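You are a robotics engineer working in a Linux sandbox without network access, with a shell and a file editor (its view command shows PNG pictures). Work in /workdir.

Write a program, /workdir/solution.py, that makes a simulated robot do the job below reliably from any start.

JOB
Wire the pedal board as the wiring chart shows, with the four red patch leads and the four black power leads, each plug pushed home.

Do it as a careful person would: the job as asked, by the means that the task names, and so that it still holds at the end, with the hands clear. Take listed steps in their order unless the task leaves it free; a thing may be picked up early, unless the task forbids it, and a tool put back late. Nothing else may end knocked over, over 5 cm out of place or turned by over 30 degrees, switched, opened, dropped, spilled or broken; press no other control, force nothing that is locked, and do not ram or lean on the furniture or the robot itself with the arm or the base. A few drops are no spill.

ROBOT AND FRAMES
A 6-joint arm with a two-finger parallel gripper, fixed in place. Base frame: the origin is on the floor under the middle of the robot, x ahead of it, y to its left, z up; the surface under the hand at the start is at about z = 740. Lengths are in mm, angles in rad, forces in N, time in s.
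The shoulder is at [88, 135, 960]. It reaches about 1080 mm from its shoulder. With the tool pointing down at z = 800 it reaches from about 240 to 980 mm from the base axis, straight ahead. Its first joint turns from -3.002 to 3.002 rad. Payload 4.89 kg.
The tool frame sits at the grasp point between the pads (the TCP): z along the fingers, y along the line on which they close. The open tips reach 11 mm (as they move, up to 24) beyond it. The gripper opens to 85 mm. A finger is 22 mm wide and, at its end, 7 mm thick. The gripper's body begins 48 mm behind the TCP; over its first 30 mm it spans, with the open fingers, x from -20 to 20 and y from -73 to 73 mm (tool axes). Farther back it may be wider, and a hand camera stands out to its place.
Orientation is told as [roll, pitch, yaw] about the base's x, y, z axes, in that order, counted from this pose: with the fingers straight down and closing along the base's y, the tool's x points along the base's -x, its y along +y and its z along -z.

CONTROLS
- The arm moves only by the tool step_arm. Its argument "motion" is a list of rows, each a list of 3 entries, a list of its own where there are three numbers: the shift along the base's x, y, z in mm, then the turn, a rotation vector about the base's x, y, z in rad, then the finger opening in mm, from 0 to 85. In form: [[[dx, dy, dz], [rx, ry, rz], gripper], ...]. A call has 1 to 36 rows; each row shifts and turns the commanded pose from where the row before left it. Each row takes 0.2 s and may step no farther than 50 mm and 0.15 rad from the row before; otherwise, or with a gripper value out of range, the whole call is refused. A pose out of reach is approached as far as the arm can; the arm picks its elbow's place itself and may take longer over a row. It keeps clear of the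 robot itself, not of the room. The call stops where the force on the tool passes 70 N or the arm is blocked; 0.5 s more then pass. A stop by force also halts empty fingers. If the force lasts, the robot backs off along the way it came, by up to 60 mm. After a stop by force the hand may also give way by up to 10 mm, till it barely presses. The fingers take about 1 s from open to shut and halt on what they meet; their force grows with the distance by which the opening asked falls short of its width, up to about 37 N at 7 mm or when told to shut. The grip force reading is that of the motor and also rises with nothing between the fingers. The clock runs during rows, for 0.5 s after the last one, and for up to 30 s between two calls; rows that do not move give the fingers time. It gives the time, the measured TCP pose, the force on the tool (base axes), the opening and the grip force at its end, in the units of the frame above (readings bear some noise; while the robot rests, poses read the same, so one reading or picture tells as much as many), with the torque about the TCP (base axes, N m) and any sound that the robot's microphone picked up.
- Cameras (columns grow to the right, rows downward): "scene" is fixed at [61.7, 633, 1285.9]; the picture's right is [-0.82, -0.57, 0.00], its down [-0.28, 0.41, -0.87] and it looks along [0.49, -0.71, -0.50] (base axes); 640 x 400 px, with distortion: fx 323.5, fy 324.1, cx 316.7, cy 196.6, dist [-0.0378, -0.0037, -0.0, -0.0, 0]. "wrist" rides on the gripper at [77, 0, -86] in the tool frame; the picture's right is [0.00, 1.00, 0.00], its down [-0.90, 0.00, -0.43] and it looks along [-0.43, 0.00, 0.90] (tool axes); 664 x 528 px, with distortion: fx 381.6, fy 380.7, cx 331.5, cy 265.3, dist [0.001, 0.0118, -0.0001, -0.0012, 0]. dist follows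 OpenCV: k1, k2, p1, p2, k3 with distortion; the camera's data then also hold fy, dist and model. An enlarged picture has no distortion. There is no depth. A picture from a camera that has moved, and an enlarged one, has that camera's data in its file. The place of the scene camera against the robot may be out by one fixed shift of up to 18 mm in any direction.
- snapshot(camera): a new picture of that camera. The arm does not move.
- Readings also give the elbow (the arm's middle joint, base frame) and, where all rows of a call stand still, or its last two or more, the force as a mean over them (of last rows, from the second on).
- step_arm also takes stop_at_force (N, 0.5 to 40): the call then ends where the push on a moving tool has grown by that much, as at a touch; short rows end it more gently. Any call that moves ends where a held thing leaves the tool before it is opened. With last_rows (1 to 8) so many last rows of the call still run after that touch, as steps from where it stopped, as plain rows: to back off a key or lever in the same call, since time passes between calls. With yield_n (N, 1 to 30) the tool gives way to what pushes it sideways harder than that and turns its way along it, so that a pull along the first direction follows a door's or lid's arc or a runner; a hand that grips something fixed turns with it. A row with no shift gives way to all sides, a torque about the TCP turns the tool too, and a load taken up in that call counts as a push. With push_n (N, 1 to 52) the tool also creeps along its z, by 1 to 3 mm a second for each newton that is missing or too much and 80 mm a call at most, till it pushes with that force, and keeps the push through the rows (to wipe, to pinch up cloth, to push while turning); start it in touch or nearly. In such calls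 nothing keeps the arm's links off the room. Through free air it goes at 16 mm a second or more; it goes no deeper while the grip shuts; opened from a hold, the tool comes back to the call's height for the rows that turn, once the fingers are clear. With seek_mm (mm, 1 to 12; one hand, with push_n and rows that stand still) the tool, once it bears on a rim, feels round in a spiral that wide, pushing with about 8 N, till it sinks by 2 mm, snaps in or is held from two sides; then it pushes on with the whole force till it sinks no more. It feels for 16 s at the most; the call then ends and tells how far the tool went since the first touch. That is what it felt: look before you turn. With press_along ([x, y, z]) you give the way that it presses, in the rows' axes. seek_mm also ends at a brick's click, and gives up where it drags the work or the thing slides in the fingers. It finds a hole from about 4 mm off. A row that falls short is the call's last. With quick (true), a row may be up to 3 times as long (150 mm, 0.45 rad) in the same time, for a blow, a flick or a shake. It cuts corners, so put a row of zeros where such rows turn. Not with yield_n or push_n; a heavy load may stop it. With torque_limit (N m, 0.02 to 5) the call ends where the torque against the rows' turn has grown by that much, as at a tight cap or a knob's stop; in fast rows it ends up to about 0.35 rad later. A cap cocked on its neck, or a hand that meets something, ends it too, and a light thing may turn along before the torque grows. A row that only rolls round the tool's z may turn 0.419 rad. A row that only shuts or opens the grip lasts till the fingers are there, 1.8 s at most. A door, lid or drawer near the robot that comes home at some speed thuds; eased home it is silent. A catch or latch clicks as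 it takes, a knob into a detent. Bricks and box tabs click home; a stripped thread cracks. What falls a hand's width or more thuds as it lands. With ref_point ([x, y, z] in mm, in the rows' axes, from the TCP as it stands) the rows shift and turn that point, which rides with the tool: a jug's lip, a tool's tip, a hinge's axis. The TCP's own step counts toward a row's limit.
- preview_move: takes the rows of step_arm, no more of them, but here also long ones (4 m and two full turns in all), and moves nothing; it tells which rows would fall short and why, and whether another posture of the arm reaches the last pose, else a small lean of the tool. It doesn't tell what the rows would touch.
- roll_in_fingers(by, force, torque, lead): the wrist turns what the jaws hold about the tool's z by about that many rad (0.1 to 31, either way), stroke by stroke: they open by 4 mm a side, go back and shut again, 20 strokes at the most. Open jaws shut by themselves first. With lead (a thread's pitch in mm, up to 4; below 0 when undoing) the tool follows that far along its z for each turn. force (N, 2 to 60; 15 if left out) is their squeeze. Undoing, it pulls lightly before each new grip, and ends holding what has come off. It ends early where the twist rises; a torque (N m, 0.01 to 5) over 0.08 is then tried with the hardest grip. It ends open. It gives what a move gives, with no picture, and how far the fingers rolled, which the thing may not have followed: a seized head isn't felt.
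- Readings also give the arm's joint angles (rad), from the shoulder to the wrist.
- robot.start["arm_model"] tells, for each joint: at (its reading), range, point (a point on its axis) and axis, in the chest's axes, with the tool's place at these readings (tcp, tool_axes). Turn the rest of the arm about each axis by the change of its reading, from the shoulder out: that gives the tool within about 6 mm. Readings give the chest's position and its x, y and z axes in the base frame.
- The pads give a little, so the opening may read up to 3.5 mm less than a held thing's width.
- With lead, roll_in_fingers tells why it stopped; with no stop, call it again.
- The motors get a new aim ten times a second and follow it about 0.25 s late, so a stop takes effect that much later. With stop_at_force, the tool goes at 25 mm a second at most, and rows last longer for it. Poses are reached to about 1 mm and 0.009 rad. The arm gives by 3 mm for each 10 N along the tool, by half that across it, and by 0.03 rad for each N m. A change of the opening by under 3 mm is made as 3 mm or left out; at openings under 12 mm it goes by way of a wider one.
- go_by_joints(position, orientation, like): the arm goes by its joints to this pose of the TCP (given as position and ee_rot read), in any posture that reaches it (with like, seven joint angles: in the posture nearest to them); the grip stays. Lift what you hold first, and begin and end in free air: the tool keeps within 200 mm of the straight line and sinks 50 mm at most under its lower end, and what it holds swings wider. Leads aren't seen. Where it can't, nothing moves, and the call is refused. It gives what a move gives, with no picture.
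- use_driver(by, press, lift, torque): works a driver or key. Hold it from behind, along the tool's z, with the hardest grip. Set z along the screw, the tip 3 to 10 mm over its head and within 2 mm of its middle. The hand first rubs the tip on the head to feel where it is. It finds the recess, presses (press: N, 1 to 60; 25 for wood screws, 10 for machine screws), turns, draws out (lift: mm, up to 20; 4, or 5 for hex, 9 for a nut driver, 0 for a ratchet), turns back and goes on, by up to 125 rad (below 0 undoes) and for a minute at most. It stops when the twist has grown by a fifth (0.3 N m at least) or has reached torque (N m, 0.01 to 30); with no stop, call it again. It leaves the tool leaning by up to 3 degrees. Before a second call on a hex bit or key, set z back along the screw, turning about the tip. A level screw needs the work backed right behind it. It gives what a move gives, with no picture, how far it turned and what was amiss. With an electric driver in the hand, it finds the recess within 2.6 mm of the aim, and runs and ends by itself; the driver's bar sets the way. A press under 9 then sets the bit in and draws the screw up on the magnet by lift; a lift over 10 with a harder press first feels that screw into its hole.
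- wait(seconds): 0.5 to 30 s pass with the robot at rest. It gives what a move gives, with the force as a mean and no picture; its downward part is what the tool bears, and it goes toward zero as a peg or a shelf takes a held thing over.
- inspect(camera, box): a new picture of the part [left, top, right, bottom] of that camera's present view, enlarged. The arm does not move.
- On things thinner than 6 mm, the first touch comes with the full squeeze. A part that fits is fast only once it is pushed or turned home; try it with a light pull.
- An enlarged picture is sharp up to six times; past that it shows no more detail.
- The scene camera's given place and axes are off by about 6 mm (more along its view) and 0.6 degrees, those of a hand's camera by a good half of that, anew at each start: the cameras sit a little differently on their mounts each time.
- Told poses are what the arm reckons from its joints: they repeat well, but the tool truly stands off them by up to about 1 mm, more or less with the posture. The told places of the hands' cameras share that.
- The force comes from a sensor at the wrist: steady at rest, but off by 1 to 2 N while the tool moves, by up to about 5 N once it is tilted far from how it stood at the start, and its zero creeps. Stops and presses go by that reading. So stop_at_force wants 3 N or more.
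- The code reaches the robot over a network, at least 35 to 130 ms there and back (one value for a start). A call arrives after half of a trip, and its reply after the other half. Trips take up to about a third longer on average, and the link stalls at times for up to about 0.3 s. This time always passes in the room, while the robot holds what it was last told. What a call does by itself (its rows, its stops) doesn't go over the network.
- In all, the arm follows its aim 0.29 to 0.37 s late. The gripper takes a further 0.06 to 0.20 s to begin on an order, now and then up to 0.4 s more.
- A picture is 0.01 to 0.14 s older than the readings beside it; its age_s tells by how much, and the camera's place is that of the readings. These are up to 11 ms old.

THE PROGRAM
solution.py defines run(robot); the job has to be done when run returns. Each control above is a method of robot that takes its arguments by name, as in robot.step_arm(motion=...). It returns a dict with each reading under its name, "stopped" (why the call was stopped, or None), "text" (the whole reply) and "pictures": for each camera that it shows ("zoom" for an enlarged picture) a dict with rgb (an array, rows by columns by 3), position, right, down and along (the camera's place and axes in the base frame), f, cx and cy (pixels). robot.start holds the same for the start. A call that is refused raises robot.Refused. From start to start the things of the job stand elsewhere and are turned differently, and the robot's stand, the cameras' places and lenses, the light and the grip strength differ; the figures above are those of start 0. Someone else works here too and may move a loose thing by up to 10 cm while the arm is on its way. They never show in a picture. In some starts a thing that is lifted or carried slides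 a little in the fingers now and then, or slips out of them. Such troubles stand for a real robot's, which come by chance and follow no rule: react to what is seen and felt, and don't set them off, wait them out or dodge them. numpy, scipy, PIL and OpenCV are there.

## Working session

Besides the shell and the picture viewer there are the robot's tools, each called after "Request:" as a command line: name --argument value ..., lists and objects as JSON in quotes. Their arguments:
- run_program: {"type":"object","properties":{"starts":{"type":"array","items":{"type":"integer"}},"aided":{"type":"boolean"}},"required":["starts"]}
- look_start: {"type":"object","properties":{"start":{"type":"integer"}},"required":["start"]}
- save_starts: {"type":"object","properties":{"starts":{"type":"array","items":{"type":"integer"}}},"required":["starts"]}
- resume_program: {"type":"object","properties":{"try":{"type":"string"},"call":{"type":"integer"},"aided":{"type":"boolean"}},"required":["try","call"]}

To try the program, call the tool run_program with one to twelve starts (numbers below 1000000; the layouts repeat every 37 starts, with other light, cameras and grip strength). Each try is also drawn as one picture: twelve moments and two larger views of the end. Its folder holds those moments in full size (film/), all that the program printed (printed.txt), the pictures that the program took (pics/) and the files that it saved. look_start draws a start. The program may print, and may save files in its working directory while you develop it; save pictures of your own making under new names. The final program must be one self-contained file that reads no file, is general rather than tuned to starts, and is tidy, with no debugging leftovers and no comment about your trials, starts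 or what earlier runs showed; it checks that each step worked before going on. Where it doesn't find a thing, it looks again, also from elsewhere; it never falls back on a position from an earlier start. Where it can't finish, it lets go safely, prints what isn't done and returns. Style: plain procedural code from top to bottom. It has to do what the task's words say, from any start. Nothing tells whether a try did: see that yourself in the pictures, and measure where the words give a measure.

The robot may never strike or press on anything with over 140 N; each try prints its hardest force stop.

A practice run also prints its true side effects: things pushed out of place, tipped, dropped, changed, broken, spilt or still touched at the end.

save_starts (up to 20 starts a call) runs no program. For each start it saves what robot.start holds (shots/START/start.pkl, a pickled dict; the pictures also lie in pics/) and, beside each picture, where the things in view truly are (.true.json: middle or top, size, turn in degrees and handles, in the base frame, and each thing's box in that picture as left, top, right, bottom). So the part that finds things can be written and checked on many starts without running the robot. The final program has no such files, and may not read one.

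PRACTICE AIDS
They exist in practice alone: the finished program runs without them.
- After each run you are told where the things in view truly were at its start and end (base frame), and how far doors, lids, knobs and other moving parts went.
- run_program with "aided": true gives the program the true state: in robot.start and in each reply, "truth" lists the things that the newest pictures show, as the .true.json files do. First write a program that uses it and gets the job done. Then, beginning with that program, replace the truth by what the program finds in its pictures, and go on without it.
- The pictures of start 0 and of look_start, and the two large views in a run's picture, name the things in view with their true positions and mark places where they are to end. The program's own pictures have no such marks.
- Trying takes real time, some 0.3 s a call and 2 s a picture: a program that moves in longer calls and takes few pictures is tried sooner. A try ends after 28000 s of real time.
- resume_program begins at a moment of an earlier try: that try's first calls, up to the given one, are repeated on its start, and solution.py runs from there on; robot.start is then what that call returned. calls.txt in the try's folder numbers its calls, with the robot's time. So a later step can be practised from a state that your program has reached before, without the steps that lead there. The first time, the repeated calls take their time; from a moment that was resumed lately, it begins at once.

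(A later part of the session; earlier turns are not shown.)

```bash
cd /workdir; cut -c1-400 runs/003_start0/printed.txt | head -60; ls -R runs/003_start0; cat runs/003_start0/calls.txt
```

```text
['Refused', '__class__', '__delattr__', '__dict__', '__dir__', '__doc__', '__eq__', '__firstlineno__', '__format__', '__ge__', '__getattr__', '__getattribute__', '__getstate__', '__gt__', '__hash__', '__init__', '__init_subclass__', '__le__', '__lt__', '__module__', '__ne__', '__new__', '__reduce__', '__reduce_ex__', '__repr__', '__setattr__', '__sizeof__', '__static_attributes__', '__str__', '__s
time: 2.9
position: [499.6, -450.3, 1100.6]
ee_rot: [0.002, -0.003, 0.002]
ft_force: [-0.6, 0.9, -0.6]
torque: [-0.13, -0.07, 0.02]
width: 85.2
grip_force: 0.1
joint angles: [-1.014, 0.295, 0.0, 1.337, 1.632, 1.567, -1.016]
elbow: [131.1, -101.0, 1366.8]
joints allow a turn about the tool's z of: [4.014, -1.92]
chest position: [-0.1, -0.0, 960.0]
chest axes: [[1.0, -0.0001, 0.0], [0.0001, 1.0, 0.0], [0.0, 0.0, 1.0]] [] ['stopped', 'text', 'time', 'position', 'ee_rot', 'ft_force', 'torque', 'width', 'grip_force', 'joint angles', 'elbow', "joints allow a turn about the tool's z of", 'chest position', 'chest axes', 'truth', 'pictures']
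[{"name": "red patch lead", "centre": [440.0, -735.0, 743.0], "corners": [[384.0, -722.0, 742.0], [384.0, -750.0, 742.0], [509.0, -754.0, 747.0], [508.0, -712.0, 747.0]], "top_z": 747.0}, {"name": "red patch plug", "centre": [542.0, -754.0, 747.0], "size": [14.0, 14.0, 70.0], "yaw": -89.0, "tilt": 90, "foot_top_z": [740.0, 754.0]}, {"name": "red patch plug", "centre": [541.0, -712.0, 747.0], "size
time: 4.8
position: [639.5, -450.5, 950.6]
ee_rot: [-0.004, -0.695, 0.005]
ft_force: [-0.9, 2.9, 0.2]
torque: [-0.32, -0.08, -0.21]
width: 85.2
grip_force: 0.1
joint angles: [-1.033, 0.492, 0.0, 1.73, 2.627, 0.988, -0.915]
elbow: [169.0, -168.9, 1335.2]
joints allow a turn about the tool's z of: [3.84, -2.094]
chest position: [-0.1, 0.1, 960.0]
chest axes: [[1.0, 0.0, 0.0], [0.0, 1.0, 0.0], [0.0, 0.0, 1.0]] [] ['stopped', 'text', 'time', 'position', 'ee_rot', 'ft_force', 'torque', 'width', 'grip_force', 'joint angles', 'elbow', "joints allow a turn about the tool's z of", 'chest position', 'chest axes', 'truth', 'pictures']
[{"name": "red patch lead", "centre": [440.0, -735.0, 743.0], "corners": [[384.0, -722.0, 742.0], [384.0, -750.0, 742.0], [509.0, -754.0, 747.0], [508.0, -712.0, 747.0]], "top_z": 747.0}, {"name": "red patch plug", "centre": [542.0, -754.0, 747.0], "size": [14.0, 14.0, 70.0], "yaw": -89.0, "tilt": 90, "foot_top_z": [740.0, 754.0]}, {"name": "red patch plug", "centre": [541.0, -712.0, 747.0], "size
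time: 6.8
position: [679.9, -250.8, 811.0]
ee_rot: [-0.002, -0.402, 0.002]
ft_force: [-0.6, 0.4, -0.4]
torque: [-0.05, -0.12, 0.03]
width: 85.2
grip_force: 0.0
joint angles: [-0.677, 0.585, 0.0, 1.908, 2.813, 1.325, -0.639]
elbow: [247.0, -141.0, 1313.8]
joints allow a turn about the tool's z of: [3.665, -2.269]
chest position: [-0.1, 0.2, 960.0]
chest axes: [[1.0, 0.0001, 0.0], [-0.0001, 1.0, 0.0], [0.0, 0.0, 1.0]] [] ['stopped', 'text', 'time', 'position', 'ee_rot', 'ft_force', 'torque', 'width', 'grip_force', 'joint angles', 'elbow', "joints allow a turn about the tool's z of", 'chest position', 'chest axes', 'truth', 'pictures']
[{"name": "red patch lead", "centre": [440.0, -735.0, 743.0], "corners": [[384.0, -722.0, 742.0], [384.0, -750.0, 742.0], [509.0, -754.0, 747.0], [508.0, -712.0, 747.0]], "top_z": 747.0}, {"name": "red patch plug", "centre": [542.0, -754.0, 747.0], "size": [14.0, 14.0, 70.0], "yaw": -89.0, "tilt": 90, "foot_top_z": [740.0, 754.0]}, {"name": "red patch plug", "centre": [541.0, -712.0, 747.0], "size
1.98 times; it has an f, cx and cy of its own {'position': array([ 575.9, -250.3,  860.1]), 'right': array([-0.0011,  1.    , -0.0025]), 'down': array([0.6639, 0.0026, 0.7478]), 'along': array([ 0.7478, -0.0008, -0.6639]), 'f': 755.2, 'cx': 330.5, 'cy': 327.6, 'age_s': 0.044, 'rgb': (524, 664, 3)}
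time: 8.3
position: [680.1, -350.2, 810.4]
ee_rot: [0.002, -0.402, 0.002]
ft_force: [0.2, 1.6, 0.0]
torque: [-0.23, 0.01, -0.05]
width: 85.2
grip_force: 0.0
joint angles: [-0.801, 0.656, 0.0, 1.752, 2.695, 1.285, -0.763]
elbow: [245.1, -181.9, 1296.8]
joints allow a turn about the tool's z of: [3.665, -2.269]
chest position: [-0.1, -0.0, 960.0]
chest axes: [[1.0, -0.0001, 0.0], [0.0001, 1.0, 0.0], [0.0, 0.0, 1.0]] [] ['stopped', 'text', 'time', 'position', 'ee_rot', 'ft_force', 'torque', 'width', 'grip_force', 'joint angles', 'elbow', "joints allow a turn about the tool's z of", 'chest position', 'chest axes', 'truth', 'pictures']
[{"name": "red patch lead", "centre": [440.0, -735.0, 743.0], "corners": [[384.0, -722.0, 742.0], [384.0, -750.0, 742.0], [509.0, -754.0, 747.0], [508.0, -712.0, 747.0]], "top_z": 747.0}, {"name": "red patch plug", "centre": [542.0, -754.0, 747.0], "size": [14.0, 14.0, 70.0], "yaw": -89.0, "tilt": 90, "foot_top_z": [740.0, 754.0]}, {"name": "red patch plug", "centre": [541.0, -712.0, 747.0], "size
1.98 times; it has an f, cx and cy of its own {'position': array([ 576.3, -350.4,  859.8]), 'right': array([-0.002,  1.   ,  0.   ]), 'down': array([0.6638, 0.0013, 0.7479]), 'along': array([ 0.7479,  0.0016, -0.6638]), 'f': 755.2, 'cx': 330.5, 'cy': 327.6, 'age_s': 0.053, 'rgb': (524, 664, 3)}
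time: 9.7
position: [680.2, -450.5, 810.3]
ee_rot: [0.002, -0.402, 0.002]
ft_force: [-0.1, 2.1, -0.3]
torque: [-0.3, -0.01, -0.09]
runs/003_start0:
calls.txt
film
film.png
pics
printed.txt
solution.py

runs/003_start0/film:
00_0s.png
01_0s.png
02_7s.png
03_7s.png
04_7s.png
05_7s.png
06_12s.png
07_12s.png
08_12s.png
09_12s.png
10_17s.png
11_17s.png

runs/003_start0/pics:
000_scene.json
000_scene.png
000_wrist.json
000_wrist.png
002_wrist.json
002_wrist.png
004_wrist.json
004_wrist.png
005_zoom.json
005_zoom.png
008_zoom.json
008_zoom.png
010_zoom.json
010_zoom.png
012_zoom.json
012_zoom.png
014_zoom.json
014_zoom.png
017_zoom.json
017_zoom.png
019_zoom.json
019_zoom.png
021_zoom.json
021_zoom.png
1 2.9 s step_arm
2 3.0 s snapshot
3 4.8 s step_arm
4 4.8 s snapshot
5 4.9 s inspect
6 6.8 s step_arm
7 6.9 s inspect
8 8.3 s step_arm
9 8.3 s inspect
10 9.7 s step_arm
11 9.7 s inspect
12 11.1 s step_arm
13 11.2 s inspect
14 12.5 s step_arm
15 12.6 s inspect
16 15.1 s step_arm
17 15.2 s inspect
18 17.0 s step_arm
19 17.1 s inspect
```

View /workdir/runs/003_start0/film.png

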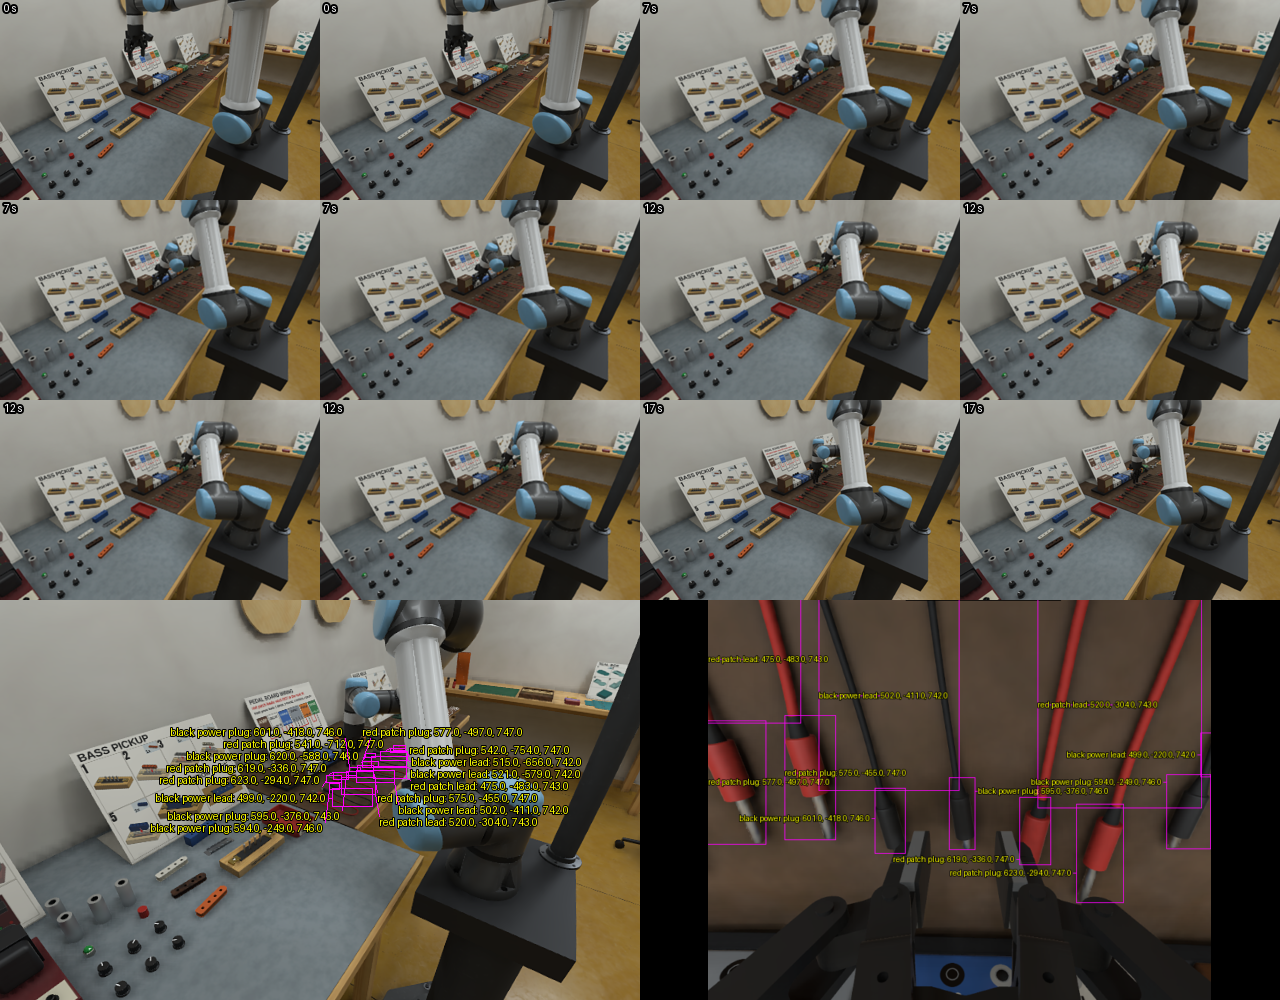

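```bash
cd /workdir; cat > mont.py <<'E'
import sys
from PIL import Image, ImageDraw
# usage: mont.py out cols scale rot files...
out,cols,sc,rot=sys.argv[1],int(sys.argv[2]),float(sys.argv[3]),int(sys.argv[4])
fs=sys.argv[5:]
ims=[]
for f in fs:
    im=Image.open(f).convert('RGB')
    if rot: im=im.rotate(180)
    im=im.resize((int(im.width*sc),int(im.height*sc)),Image.LANCZOS)
    ImageDraw.Draw(im).text((3,3),'/'.join(f.split('/')[-3:]).replace('pics/',''),fill=(0,255,255))
    ims.append(im)
w=max(i.width for i in ims);h=max(i.height for i in ims)
M=Image.new('RGB',(w*cols,h*((len(ims)+cols-1)//cols)))
for k,i in enumerate(ims): M.paste(i,(w*(k%cols),h*(k//cols)))
M.save(out)
E
P=runs/003_start0/pics; python mont.py pics/a.png 3 1 1 $P/002_wrist.png $P/005_zoom.png $P/008_zoom.png $P/010_zoom.png $P/012_zoom.png $P/014_zoom.png $P/017_zoom.png $P/019_zoom.png $P/021_zoom.png
```

```text
(no output)
```

View /workdir/pics/a.png

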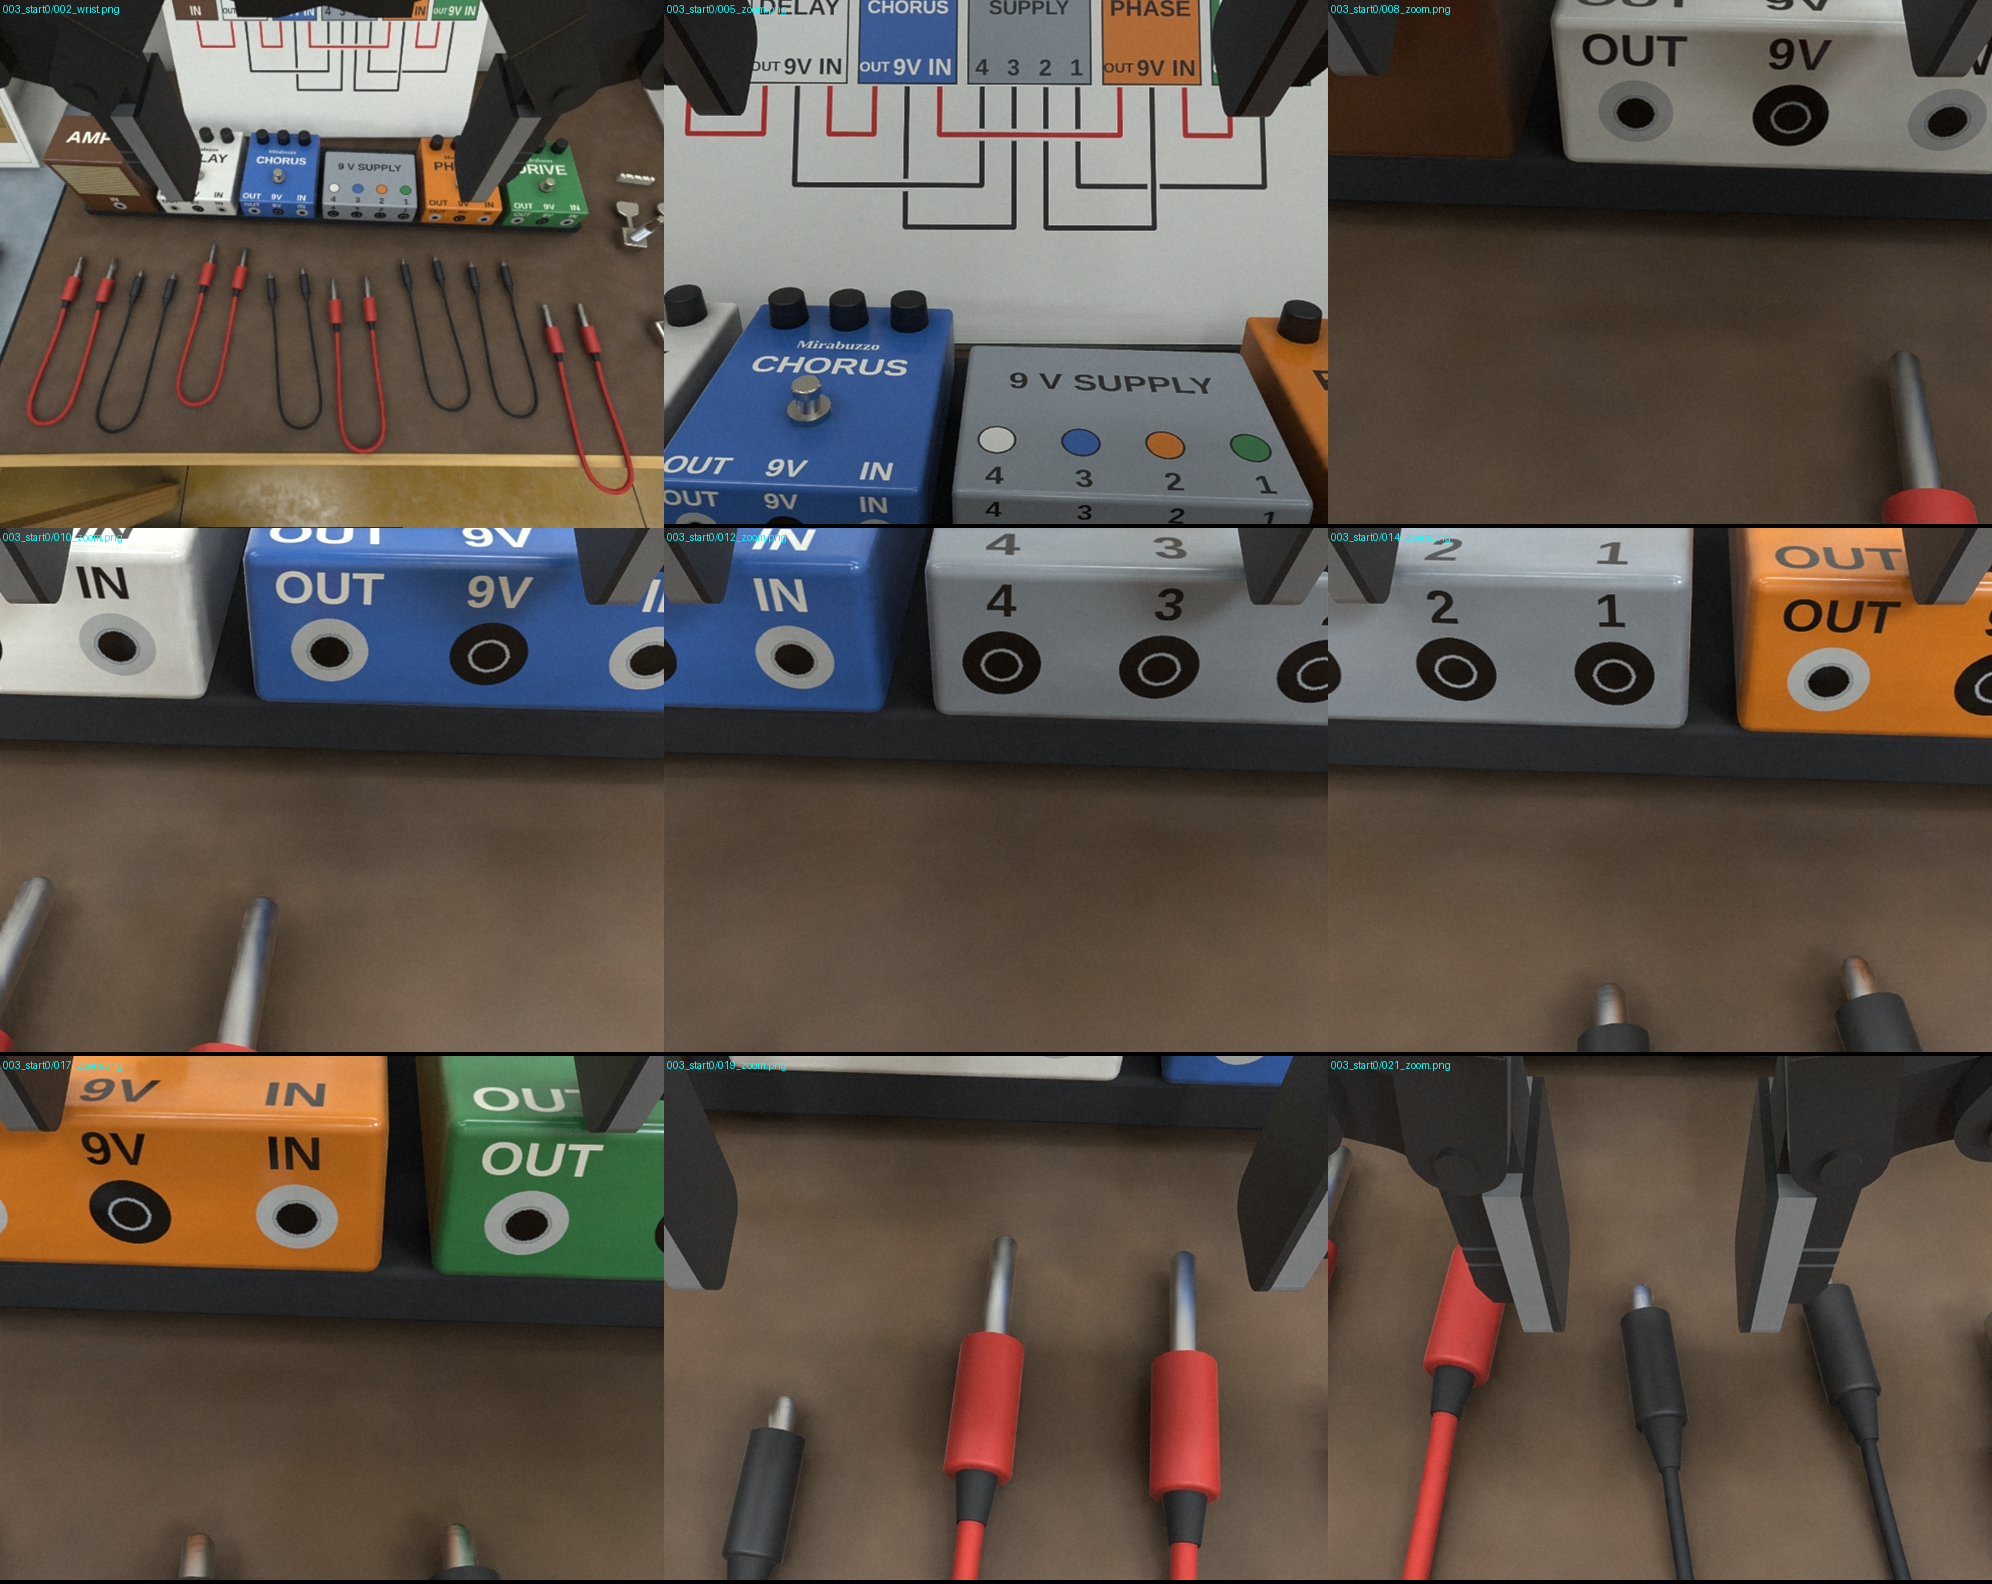

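```bash
cd /workdir; cat > dev.py <<'E'
import json,numpy as np,cv2
from PIL import Image
np.set_printoptions(precision=2,suppress=True,linewidth=160)
def load(f):
    f=f.replace('.png','')
    d=json.load(open(f+'.json'))
    d={k:(np.array(v,float) if isinstance(v,list) else v) for k,v in d.items()}
    d['rgb']=np.array(Image.open(f+'.png').convert('RGB'))
    return d
def ray(p,u,v):
    x=(u-p['cx'])/p['f'];y=(v-p['cy'])/p.get('fy',p['f'])
    d=p['along']+x*p['right']+y*p['down']
    return d/np.linalg.norm(d)
def tri(obs):
    A=np.zeros((3,3));b=np.zeros(3)
    for p,u,v in obs:
        d=ray(p,u,v);M=np.eye(3)-np.outer(d,d);A+=M;b+=M@p['position']
    return np.linalg.solve(A,b)
def onplane(p,u,v,ax,val):
    d=ray(p,u,v);return p['position']+d*(val-p['position'][ax])/d[ax]
E
python - <<'E'
from dev import *
P='runs/003_start0/pics/'
names=['002_wrist','005_zoom','008_zoom','010_zoom','012_zoom','014_zoom','017_zoom','019_zoom','021_zoom']
pics=[load(P+n) for n in names]
def m(X,Y):
    k=int(X//664)+3*int(Y//528);p=pics[k];h,w=p['rgb'].shape[:2]
    return p,w-1-X%664,h-1-Y%528
print(tri([m(1947,121),m(117,645)]))
print(tri([m(656,660),m(794,660)]))
z=tri([m(1947,121),m(117,645)])[2]
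for X,Y in [(121,205),(1636,113),(1791,117),(1947,121),(117,645),(330,651),(488,655),(794,660),(1001,665),(1159,668),(1456,671),(1614,675),(1828,681),(130,1214),(297,1219),(526,1224),(541,222),(566,223)]:
    print(onplane(*m(X,Y),2,z))
print('red'); 
for X,Y in [(1182,1251),(1184,1351),(1184,1495),(1184,1542),(1151,1420),(1219,1420)]: print(onplane(*m(X,Y),2,747))
print('black')
for X,Y in [(1640,1285),(1644,1310),(1660,1422),(1669,1468),(1627,1365),(1679,1365)]: print(onplane(*m(X,Y),2,746))
print('edge',onplane(*m(300,466),2,740),onplane(*m(20,467),2,740),onplane(*m(640,465),2,740))
a=onplane(*m(121,205),2,z)
print('amp top',onplane(*m(48,153),0,a[0]),onplane(*m(110,154),0,a[0]))
a=onplane(*m(1001,665),2,z)
print('supply top,bottom',onplane(*m(1001,573),0,a[0]),onplane(*m(1001,714),0,a[0]), 'board edge', onplane(*m(1001,763),2,740))
E
```

```text
[ 698.36 -307.4   771.77]
[ 691.93 -411.79  773.16]
[ 702.51 -176.64  771.77]
[ 700.29 -245.46  771.77]
[ 699.07 -276.43  771.77]
[ 697.85 -307.24  771.77]
[ 698.88 -307.29  771.77]
[ 696.95 -349.65  771.77]
[ 695.69 -380.55  771.77]
[ 693.44 -411.24  771.77]
[ 691.94 -451.24  771.77]
[ 691.07 -481.39  771.77]
[ 689.29 -511.53  771.77]
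[ 688.13 -541.47  771.77]
[ 686.39 -581.38  771.77]
[ 685.44 -612.35  771.77]
[ 684.03 -643.48  771.77]
[ 682.67 -685.5   771.77]
[ 677.38 -715.05  771.77]
[ 675.94 -746.31  771.77]
red
[ 654.03 -336.13  747.  ]
[ 627.75 -333.67  747.  ]
[ 595.44 -330.09  747.  ]
[ 586.07 -329.05  747.  ]
[ 611.55 -325.13  747.  ]
[ 611.53 -339.04  747.  ]
black
[ 617.31 -371.32  746.  ]
[ 610.69 -372.26  746.  ]
[ 583.57 -375.72  746.  ]
[ 573.5  -377.48  746.  ]
[ 596.9  -368.74  746.  ]
[ 596.86 -379.78  746.  ]
edge [ 402.13 -417.68  740.  ] [ 400.72 -128.96  740.  ] [ 403.66 -768.59  740.  ]
amp top [ 702.51 -147.76  869.87] [ 702.51 -213.08  868.39]
supply top,bottom [ 691.94 -451.16  791.81] [ 691.94 -451.29  759.35] board edge [ 697.45 -451.39  740.  ]
```

```bash
cd /workdir; cat > lib0.py <<'E'
import numpy as np, pickle, json, time
from scipy.spatial.transform import Rotation as Rot
np.set_printoptions(precision=2,suppress=True,linewidth=160)
S={}
def init(robot):
    S['robot']=robot;S['r']=robot.start
def rot(yaw,pitch,roll=0): return Rot.from_euler('xyz',[roll,pitch,yaw]).as_matrix()
def pose():
    r=S['r'];return np.array(r['position']),Rot.from_euler('xyz',r['ee_rot']).as_matrix()
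def show(tag=''):
    r=S['r'];print(tag,r['time'],r['position'],r['ee_rot'],'F',r['ft_force'],'T',r['torque'],'w',r['width'],r['grip_force'],r['stopped'])
def go(p,R,g,step=45,still=1,**kw):
    p0,R0=pose()
    d=np.array(p)-p0; w=Rot.from_matrix(R@R0.T).as_rotvec()
    n=int(max(np.linalg.norm(d)/step,np.linalg.norm(w)/.14))+1
    S['r']=S['robot'].step_arm(motion=[[list(d/n),list(w/n),g]]*n+[[[0,0,0],[0,0,0],g]]*still,**kw)
    show()
    return S['r']
def grip(g,n=3):
    S['r']=S['robot'].step_arm(motion=[[[0,0,0],[0,0,0],g]]*n);show('grip')
def snap(): return S['robot'].snapshot(camera='wrist')
def zoom(b): return S['robot'].inspect(camera='wrist',box=b)
E
cat lib0.py > solution.py; cat >> solution.py <<'E'
def run(robot):
    init(robot)
    go([500,-450,1100],rot(0,0),85)
    t=time.time()
    for b in ([0,0,664,528],[0,100,664,300],[200,0,400,528],[0,0,332,264],[280,300,380,380]):
        r=zoom(b);print(r['text'],{k:(v.shape if k=='rgb' else v) for k,v in r['pictures']['zoom'].items()},time.time()-t)
    for p,yaw,pitch,roll in (([640,-496,860],0,-.4,0),([640,-300,860],0,-.4,0),([640,-680,860],0,-.4,0),([640,-496,840],0,-.7,0),([640,-496,860],.5,-.4,0),([640,-496,860],-.5,-.4,0),([640,-496,820],0,-.1,0),([660,-496,810],0,-.4,0),([640,-496,860],0,-.4,.4),([640,-496,860],0,-.4,-.4),([660,-230,810],0,-.4,0)):
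        go(p,rot(yaw,pitch,roll),85);snap()
    go([660,-480,800],rot(0,0),85)
    zoom([100,300,300,470]);zoom([420,300,620,470])
    for g,pitch in ((30,0),(14,0),(30,-.3),(14,-.3)):
        go([660,-480,775],rot(0,pitch),g,still=3)
        zoom([230,290,430,450])
        go([660,-480,755],rot(0,pitch),g,step=1,stop_at_force=4)
        S['r']=robot.wait(seconds=.5);show('wait')
    go([660,-480,800],rot(0,-.3),30)
    R=rot(np.radians(-6),-.3)
    a=np.array([np.cos(np.radians(-6)),np.sin(np.radians(-6)),0])
    c=np.array([619,-336,747])-a*8
    tcp=c+R@np.array([0,0,21])
    go(tcp+[0,0,40],R,30);snap()
    go(tcp,R,30,step=10);snap()
    grip(0);zoom([230,290,430,450])
    go(tcp+[0,0,20],R,0,step=10);zoom([230,290,430,450]);snap()
    go(tcp+[0,0,80],R,0,step=10);zoom([230,290,430,450]);snap()
    go(tcp+[0,-100,80],R,0,step=20);snap()
    go(tcp+[0,-100,20],R,0,step=20);snap()
    go(tcp+[0,-200,40],R,0,step=20);snap()
    go(tcp+[20,-200,0],R,0,step=10);snap()
    grip(30)
    go(tcp+[0,-200,60],R,30,step=10)
    go([560,-450,1000],rot(0,0),85);snap()
    print(time.time()-t)
E
```

```text
(no output)
```

Request:
run_program --starts '[0]'

```text
start 0: the program ran to its end; ended at 79 s after 72 calls; force stops 0; side effects: none; picture: runs/004_start0/film.png
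truly, at the start (base frame, mm): red patch lead middle [440.0, -735.0, 743.0]; red patch plug middle [542.0, -754.0, 747.0], turned -89.0 degrees; red patch plug middle [541.0, -712.0, 747.0], turned -89.0 degrees; black power lead middle [515.0, -656.0, 742.0]; black power lead middle [521.0, -579.0, 742.0]; black power plug middle [620.0, -588.0, 746.0], turned -83.0 degrees; red patch lead middle [475.0, -483.0, 743.0]; red patch plug middle [577.0, -497.0, 747.0], turned -86.0 degrees; red patch plug middle [575.0, -455.0, 747.0], turned -86.0 degrees; black power lead middle [502.0, -411.0, 742.0]; black power plug middle [601.0, -418.0, 746.0], turned -82.0 degrees; black power plug middle [595.0, -376.0, 746.0], turned -82.0 degrees; red patch lead middle [520.0, -304.0, 743.0]; red patch plug middle [619.0, -336.0, 747.0], turned -96.0 degrees; red patch plug middle [623.0, -294.0, 747.0], turned -96.0 degrees; black power lead middle [499.0, -220.0, 742.0]
truly, at the end (base frame, mm): red patch lead middle [440.0, -735.0, 743.0]; red patch plug middle [542.0, -754.0, 747.0], turned -89.0 degrees; red patch plug middle [541.0, -712.0, 747.0], turned -89.0 degrees; black power lead middle [515.0, -656.0, 742.0]; black power plug middle [612.0, -673.0, 746.0], turned -88.0 degrees; black power plug middle [611.0, -631.0, 746.0], turned -88.0 degrees; black power lead middle [522.0, -578.0, 742.0]; black power plug middle [620.0, -588.0, 746.0], turned -83.0 degrees; black power plug middle [617.0, -548.0, 746.0], turned -86.0 degrees; red patch lead middle [474.0, -483.0, 743.0]; red patch plug middle [577.0, -497.0, 747.0], turned -86.0 degrees; red patch plug middle [575.0, -455.0, 747.0], turned -86.0 degrees; black power lead middle [503.0, -414.0,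 742.0]; black power plug middle [601.0, -418.0, 746.0], turned -82.0 degrees; black power plug middle [597.0, -386.0, 746.0], turned -79.0 degrees; red patch lead middle [525.0, -478.0, 746.0]
 0.005, -0.004] F [0.4, 0.0, 0.8] T [0.01, 0.07, 0.02] w 14.5 0.1 None
 44.0 [660.0, -480.5, 775.4] [-0.002, -0.3, 0.003] F [0.1, 1.9, -0.8] T [-0.25, -0.02, -0.04] w 30.4 0.1 None
 47.0 [660.2, -480.6, 766.3] [-0.002, -0.3, 0.002] F [-0.1, 0.9, 1.9] T [-0.1, 0.02, 0.02] w 30.4 0.2 stopped in row 12: the force on the tool changed by as much as was asked; the commanded pose now lies on the row's line, as far along as the tool got
wait 48.1 [660.1, -480.7, 766.3] [-0.002, -0.3, 0.003] F [-0.2, 0.8, 1.4] T [-0.1, 0.03, 0.02] w 30.4 0.0 None
 49.6 [660.0, -479.5, 774.7] [-0.002, -0.3, 0.003] F [-0.3, 1.2, -0.8] T [-0.15, -0.06, -0.02] w 13.6 0.2 None
 52.3 [660.3, -480.0, 767.1] [-0.002, -0.3, 0.002] F [-0.2, 1.4, 0.2] T [-0.19, -0.04, -0.03] w 13.6 0.0 stopped in row 10: the force on the tool changed by as much as was asked; the commanded pose now lies on the row's line, as far along as the tool got
wait 53.5 [660.3, -480.0, 767.1] [-0.002, -0.3, 0.003] F [-0.5, 1.2, -0.2] T [-0.17, -0.07, -0.03] w 13.6 0.1 None
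 54.6 [660.0, -479.4, 799.8] [0.005, -0.295, 0.0] F [0.0, 1.7, -0.1] T [-0.26, -0.01, -0.03] w 30.4 0.0 None
 56.4 [604.5, -334.5, 807.1] [0.002, -0.309, -0.11] F [0.2, 0.7, -0.5] T [-0.1, 0.01, -0.03] w 30.4 0.0 None
 58.4 [604.9, -334.4, 767.1] [-0.004, -0.3, -0.108] F [-0.1, 1.5, 0.1] T [-0.2, -0.01, -0.05] w 30.4 0.0 None
grip 60.4 [604.9, -334.5, 767.1] [0.003, -0.295, -0.11] F [0.2, 1.2, 0.6] T [-0.17, 0.05, -0.03] w 13.9 36.4 None
 61.8 [605.2, -335.1, 787.4] [-0.004, -0.3, -0.099] F [-0.4, 1.5, -1.1] T [-0.2, -0.08, -0.04] w 13.9 36.9 None
 64.1 [604.6, -333.9, 846.6] [-0.004, -0.3, -0.099] F [0.1, 1.4, -1.4] T [-0.18, -0.04, -0.03] w 13.9 36.9 None
 66.4 [604.1, -435.5, 847.0] [-0.001, -0.3, -0.108] F [0.0, 1.7, -0.6] T [-0.23, -0.02, -0.04] w 13.9 36.4 None
 68.0 [605.3, -433.3, 787.2] [0.005, -0.304, -0.11] F [-0.1, 1.2, -0.3] T [-0.18, -0.02, -0.02] w 13.9 36.6 None
 70.2 [604.5, -535.6, 807.0] [0.0, -0.297, -0.099] F [-0.2, 2.4, -0.6] T [-0.32, -0.06, -0.08] w 13.9 37.1 None
 72.2 [622.5, -538.1, 777.7] [-0.022, -0.295, -0.106] F [-10.1, -0.6, 18.7] T [-0.49, 0.35, -0.15] w 13.9 36.8 None
grip 74.9 [623.0, -537.7, 778.1] [-0.022, -0.295, -0.106] F [0.0, 1.2, -0.6] T [-0.15, 0.0, -0.04] w 30.4 0.1 None
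 77.0 [607.2, -531.4, 816.3] [0.026, -0.302, -0.105] F [-0.1, 1.8, -0.3] T [-0.24, -0.03, -0.07] w 30.4 0.0 None
 79.1 [560.2, -450.4, 999.8] [-0.003, -0.003, 0.0] F [-0.1, -0.5, -0.3] T [0.04, 0.0, -0.01] w 85.2 0.0 None
60.415647745132446
```

```bash
cd /workdir; R=$(ls -d runs/* | tail -1); cat $R/printed.txt; ls $R/pics/*.png | xargs -n1 basename | tr '\n' ' '
```

```text
 3.1 [499.7, -450.3, 1100.4] [0.0, -0.001, 0.002] F [0.0, 1.0, -0.5] T [-0.15, 0.0, 0.02] w 85.2 0.1 None
0.99 times; it has an f, cx and cy of its own {'position': array([ 423.2, -450.2, 1186.2]), 'right': array([-0.,  1., -0.]), 'down': array([0.9 , 0.  , 0.43]), 'along': array([ 0.43,  0.  , -0.9 ]), 'f': 378.8, 'cx': 330.5, 'cy': 262.8, 'age_s': 0.046, 'rgb': (524, 664, 3)} 0.8126795291900635
1.01 times; it has an f, cx and cy of its own {'position': array([ 423.1, -450.2, 1186.2]), 'right': array([-0.,  1., -0.]), 'down': array([0.9 , 0.  , 0.43]), 'along': array([ 0.43,  0.  , -0.9 ]), 'f': 384.4, 'cx': 330.4, 'cy': 266.6, 'age_s': 0.026, 'rgb': (524, 664, 3)} 1.3747224807739258
0.99 times; it has an f, cx and cy of its own {'position': array([ 423.1, -450.2, 1186.2]), 'right': array([-0.,  1., -0.]), 'down': array([0.9 , 0.  , 0.43]), 'along': array([ 0.43, -0.  , -0.9 ]), 'f': 378.8, 'cx': 333.3, 'cy': 262.8, 'age_s': 0.029, 'rgb': (524, 664, 3)} 1.902247428894043
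1.99 times; it has an f, cx and cy of its own {'position': array([ 423.1, -450.2, 1186.2]), 'right': array([-0.,  1., -0.]), 'down': array([0.9 , 0.  , 0.43]), 'along': array([ 0.43, -0.  , -0.9 ]), 'f': 758.2, 'cx': 657.2, 'cy': 526.0, 'age_s': 0.052, 'rgb': (524, 664, 3)} 2.400866746902466
6.53 times; it has an f, cx and cy of its own {'position': array([ 423.1, -450.2, 1186.2]), 'right': array([-0.,  1., -0.]), 'down': array([0.9 , 0.  , 0.43]), 'along': array([ 0.43, -0.  , -0.9 ]), 'f': 2492.2, 'cx': 341.6, 'cy': -227.3, 'age_s': 0.022, 'rgb': (524, 664, 3)} 3.092439651489258
 5.9 [639.5, -495.4, 859.9] [0.003, -0.402, -0.005] F [-0.3, 1.5, 0.0] T [-0.19, -0.05, -0.07] w 85.2 0.1 None
 7.9 [640.4, -300.4, 860.5] [-0.007, -0.396, 0.004] F [0.0, 1.2, -0.7] T [-0.18, -0.05, -0.06] w 85.2 0.0 None
 10.7 [640.0, -679.9, 859.5] [0.006, -0.4, 0.0] F [-0.4, 2.0, -0.5] T [-0.26, -0.08, -0.07] w 85.2 0.0 None
 12.9 [640.3, -495.7, 840.4] [0.0, -0.705, -0.005] F [0.2, 2.1, -0.9] T [-0.24, -0.04, -0.11] w 85.2 0.0 None
 14.9 [639.7, -496.4, 859.8] [0.004, -0.403, 0.502] F [-0.7, 0.9, -1.1] T [-0.08, -0.16, -0.04] w 85.2 0.1 None
 17.5 [640.0, -496.4, 859.5] [-0.002, -0.396, -0.503] F [0.7, 0.9, -0.5] T [-0.14, 0.08, -0.04] w 85.2 0.1 None
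 19.6 [640.3, -495.9, 820.1] [0.0, -0.101, -0.002] F [-0.2, 0.6, 0.3] T [-0.09, -0.03, 0.01] w 85.2 0.1 None
 21.2 [659.3, -496.2, 810.0] [-0.004, -0.398, 0.005] F [-0.8, 1.3, -0.4] T [-0.18, -0.12, -0.04] w 85.2 0.1 None
 22.8 [640.6, -496.3, 859.6] [0.4, -0.402, -0.002] F [-1.5, 1.2, -1.4] T [-0.05, -0.26, -0.12] w 85.2 0.0 None
 25.0 [640.1, -495.1, 860.8] [-0.398, -0.396, -0.002] F [0.6, 2.2, 0.7] T [-0.26, 0.12, -0.14] w 85.2 0.0 None
 27.5 [659.5, -229.7, 809.3] [-0.002, -0.4, 0.0] F [0.2, 0.9, 0.3] T [-0.12, 0.04, -0.03] w 85.2 0.0 None
 29.7 [659.7, -480.4, 799.9] [0.004, -0.002, 0.002] F [0.5, 0.4, -0.2] T [-0.07, 0.08, -0.01] w 85.2 0.1 None
 31.4 [660.6, -479.6, 775.5] [-0.004, -0.005, 0.003] F [0.1, 0.1, 1.1] T [-0.01, 0.0, 0.01] w 30.4 0.0 None
 35.2 [660.9, -479.8, 764.2] [0.0, -0.002, -0.003] F [0.6, 0.0, 1.2] T [-0.01, 0.05, 0.02] w 30.4 0.0 stopped in row 16: the force on the tool changed by as much as was asked; the commanded pose now lies on the row's line, as far along as the tool got
wait 36.2 [660.9, -479.8, 764.2] [0.002, -0.002, -0.003] F [0.1, -0.1, 0.5] T [0.02, -0.01, 0.01] w 30.4 0.1 None
 37.8 [659.4, -479.7, 774.7] [0.002, -0.002, -0.003] F [-0.1, -0.2, -1.3] T [0.02, -0.04, 0.0] w 14.5 0.1 None
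 41.0 [659.3, -479.6, 764.8] [-0.004, 0.005, -0.004] F [0.5, 0.3, 1.2] T [-0.03, 0.05, 0.02] w 14.5 0.1 stopped in row 13: the force on the tool changed by as much as was asked; the commanded pose now lies on the row's line, as far along as the tool got
wait 42.0 [659.3, -479.6, 764.8] [-0.004, 0.005, -0.004] F [0.4, 0.0, 0.8] T [0.01, 0.07, 0.02] w 14.5 0.1 None
 44.0 [660.0, -480.5, 775.4] [-0.002, -0.3, 0.003] F [0.1, 1.9, -0.8] T [-0.25, -0.02, -0.04] w 30.4 0.1 None
 47.0 [660.2, -480.6, 766.3] [-0.002, -0.3, 0.002] F [-0.1, 0.9, 1.9] T [-0.1, 0.02, 0.02] w 30.4 0.2 stopped in row 12: the force on the tool changed by as much as was asked; the commanded pose now lies on the row's line, as far along as the tool got
wait 48.1 [660.1, -480.7, 766.3] [-0.002, -0.3, 0.003] F [-0.2, 0.8, 1.4] T [-0.1, 0.03, 0.02] w 30.4 0.0 None
 49.6 [660.0, -479.5, 774.7] [-0.002, -0.3, 0.003] F [-0.3, 1.2, -0.8] T [-0.15, -0.06, -0.02] w 13.6 0.2 None
 52.3 [660.3, -480.0, 767.1] [-0.002, -0.3, 0.002] F [-0.2, 1.4, 0.2] T [-0.19, -0.04, -0.03] w 13.6 0.0 stopped in row 10: the force on the tool changed by as much as was asked; the commanded pose now lies on the row's line, as far along as the tool got
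wait 53.5 [660.3, -480.0, 767.1] [-0.002, -0.3, 0.003] F [-0.5, 1.2, -0.2] T [-0.17, -0.07, -0.03] w 13.6 0.1 None
 54.6 [660.0, -479.4, 799.8] [0.005, -0.295, 0.0] F [0.0, 1.7, -0.1] T [-0.26, -0.01, -0.03] w 30.4 0.0 None
 56.4 [604.5, -334.5, 807.1] [0.002, -0.309, -0.11] F [0.2, 0.7, -0.5] T [-0.1, 0.01, -0.03] w 30.4 0.0 None
 58.4 [604.9, -334.4, 767.1] [-0.004, -0.3, -0.108] F [-0.1, 1.5, 0.1] T [-0.2, -0.01, -0.05] w 30.4 0.0 None
grip 60.4 [604.9, -334.5, 767.1] [0.003, -0.295, -0.11] F [0.2, 1.2, 0.6] T [-0.17, 0.05, -0.03] w 13.9 36.4 None
 61.8 [605.2, -335.1, 787.4] [-0.004, -0.3, -0.099] F [-0.4, 1.5, -1.1] T [-0.2, -0.08, -0.04] w 13.9 36.9 None
 64.1 [604.6, -333.9, 846.6] [-0.004, -0.3, -0.099] F [0.1, 1.4, -1.4] T [-0.18, -0.04, -0.03] w 13.9 36.9 None
 66.4 [604.1, -435.5, 847.0] [-0.001, -0.3, -0.108] F [0.0, 1.7, -0.6] T [-0.23, -0.02, -0.04] w 13.9 36.4 None
 68.0 [605.3, -433.3, 787.2] [0.005, -0.304, -0.11] F [-0.1, 1.2, -0.3] T [-0.18, -0.02, -0.02] w 13.9 36.6 None
 70.2 [604.5, -535.6, 807.0] [0.0, -0.297, -0.099] F [-0.2, 2.4, -0.6] T [-0.32, -0.06, -0.08] w 13.9 37.1 None
 72.2 [622.5, -538.1, 777.7] [-0.022, -0.295, -0.106] F [-10.1, -0.6, 18.7] T [-0.49, 0.35, -0.15] w 13.9 36.8 None
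grip 74.9 [623.0, -537.7, 778.1] [-0.022, -0.295, -0.106] F [0.0, 1.2, -0.6] T [-0.15, 0.0, -0.04] w 30.4 0.1 None
 77.0 [607.2, -531.4, 816.3] [0.026, -0.302, -0.105] F [-0.1, 1.8, -0.3] T [-0.24, -0.03, -0.07] w 30.4 0.0 None
 79.1 [560.2, -450.4, 999.8] [-0.003, -0.003, 0.0] F [-0.1, -0.5, -0.3] T [0.04, 0.0, -0.01] w 85.2 0.0 None
60.415647745132446
000_scene.png 000_wrist.png 002_zoom.png 003_zoom.png 004_zoom.png 005_zoom.png 006_zoom.png 009_wrist.png 011_wrist.png 013_wrist.png 016_wrist.png 018_wrist.png 020_wrist.png 023_wrist.png 025_wrist.png 027_wrist.png 030_wrist.png 032_wrist.png 034_zoom.png 035_zoom.png 038_zoom.png 043_zoom.png 048_zoom.png 053_zoom.png 059_wrist.png 061_wrist.png 063_zoom.png 066_zoom.png 067_wrist.png 069_zoom.png 070_wrist.png 072_wrist.png 075_wrist.png 077_wrist.png 079_wrist.png 084_wrist.png 
```

```bash
cd /workdir; P=runs/004_start0/pics; python mont.py pics/a.png 4 0.75 1 $P/{034,038,043}_zoom.png $P/061_wrist.png $P/{063,066,069}_zoom.png $P/{070,075,077,079,084}_wrist.png
```

```text
(no output)
```

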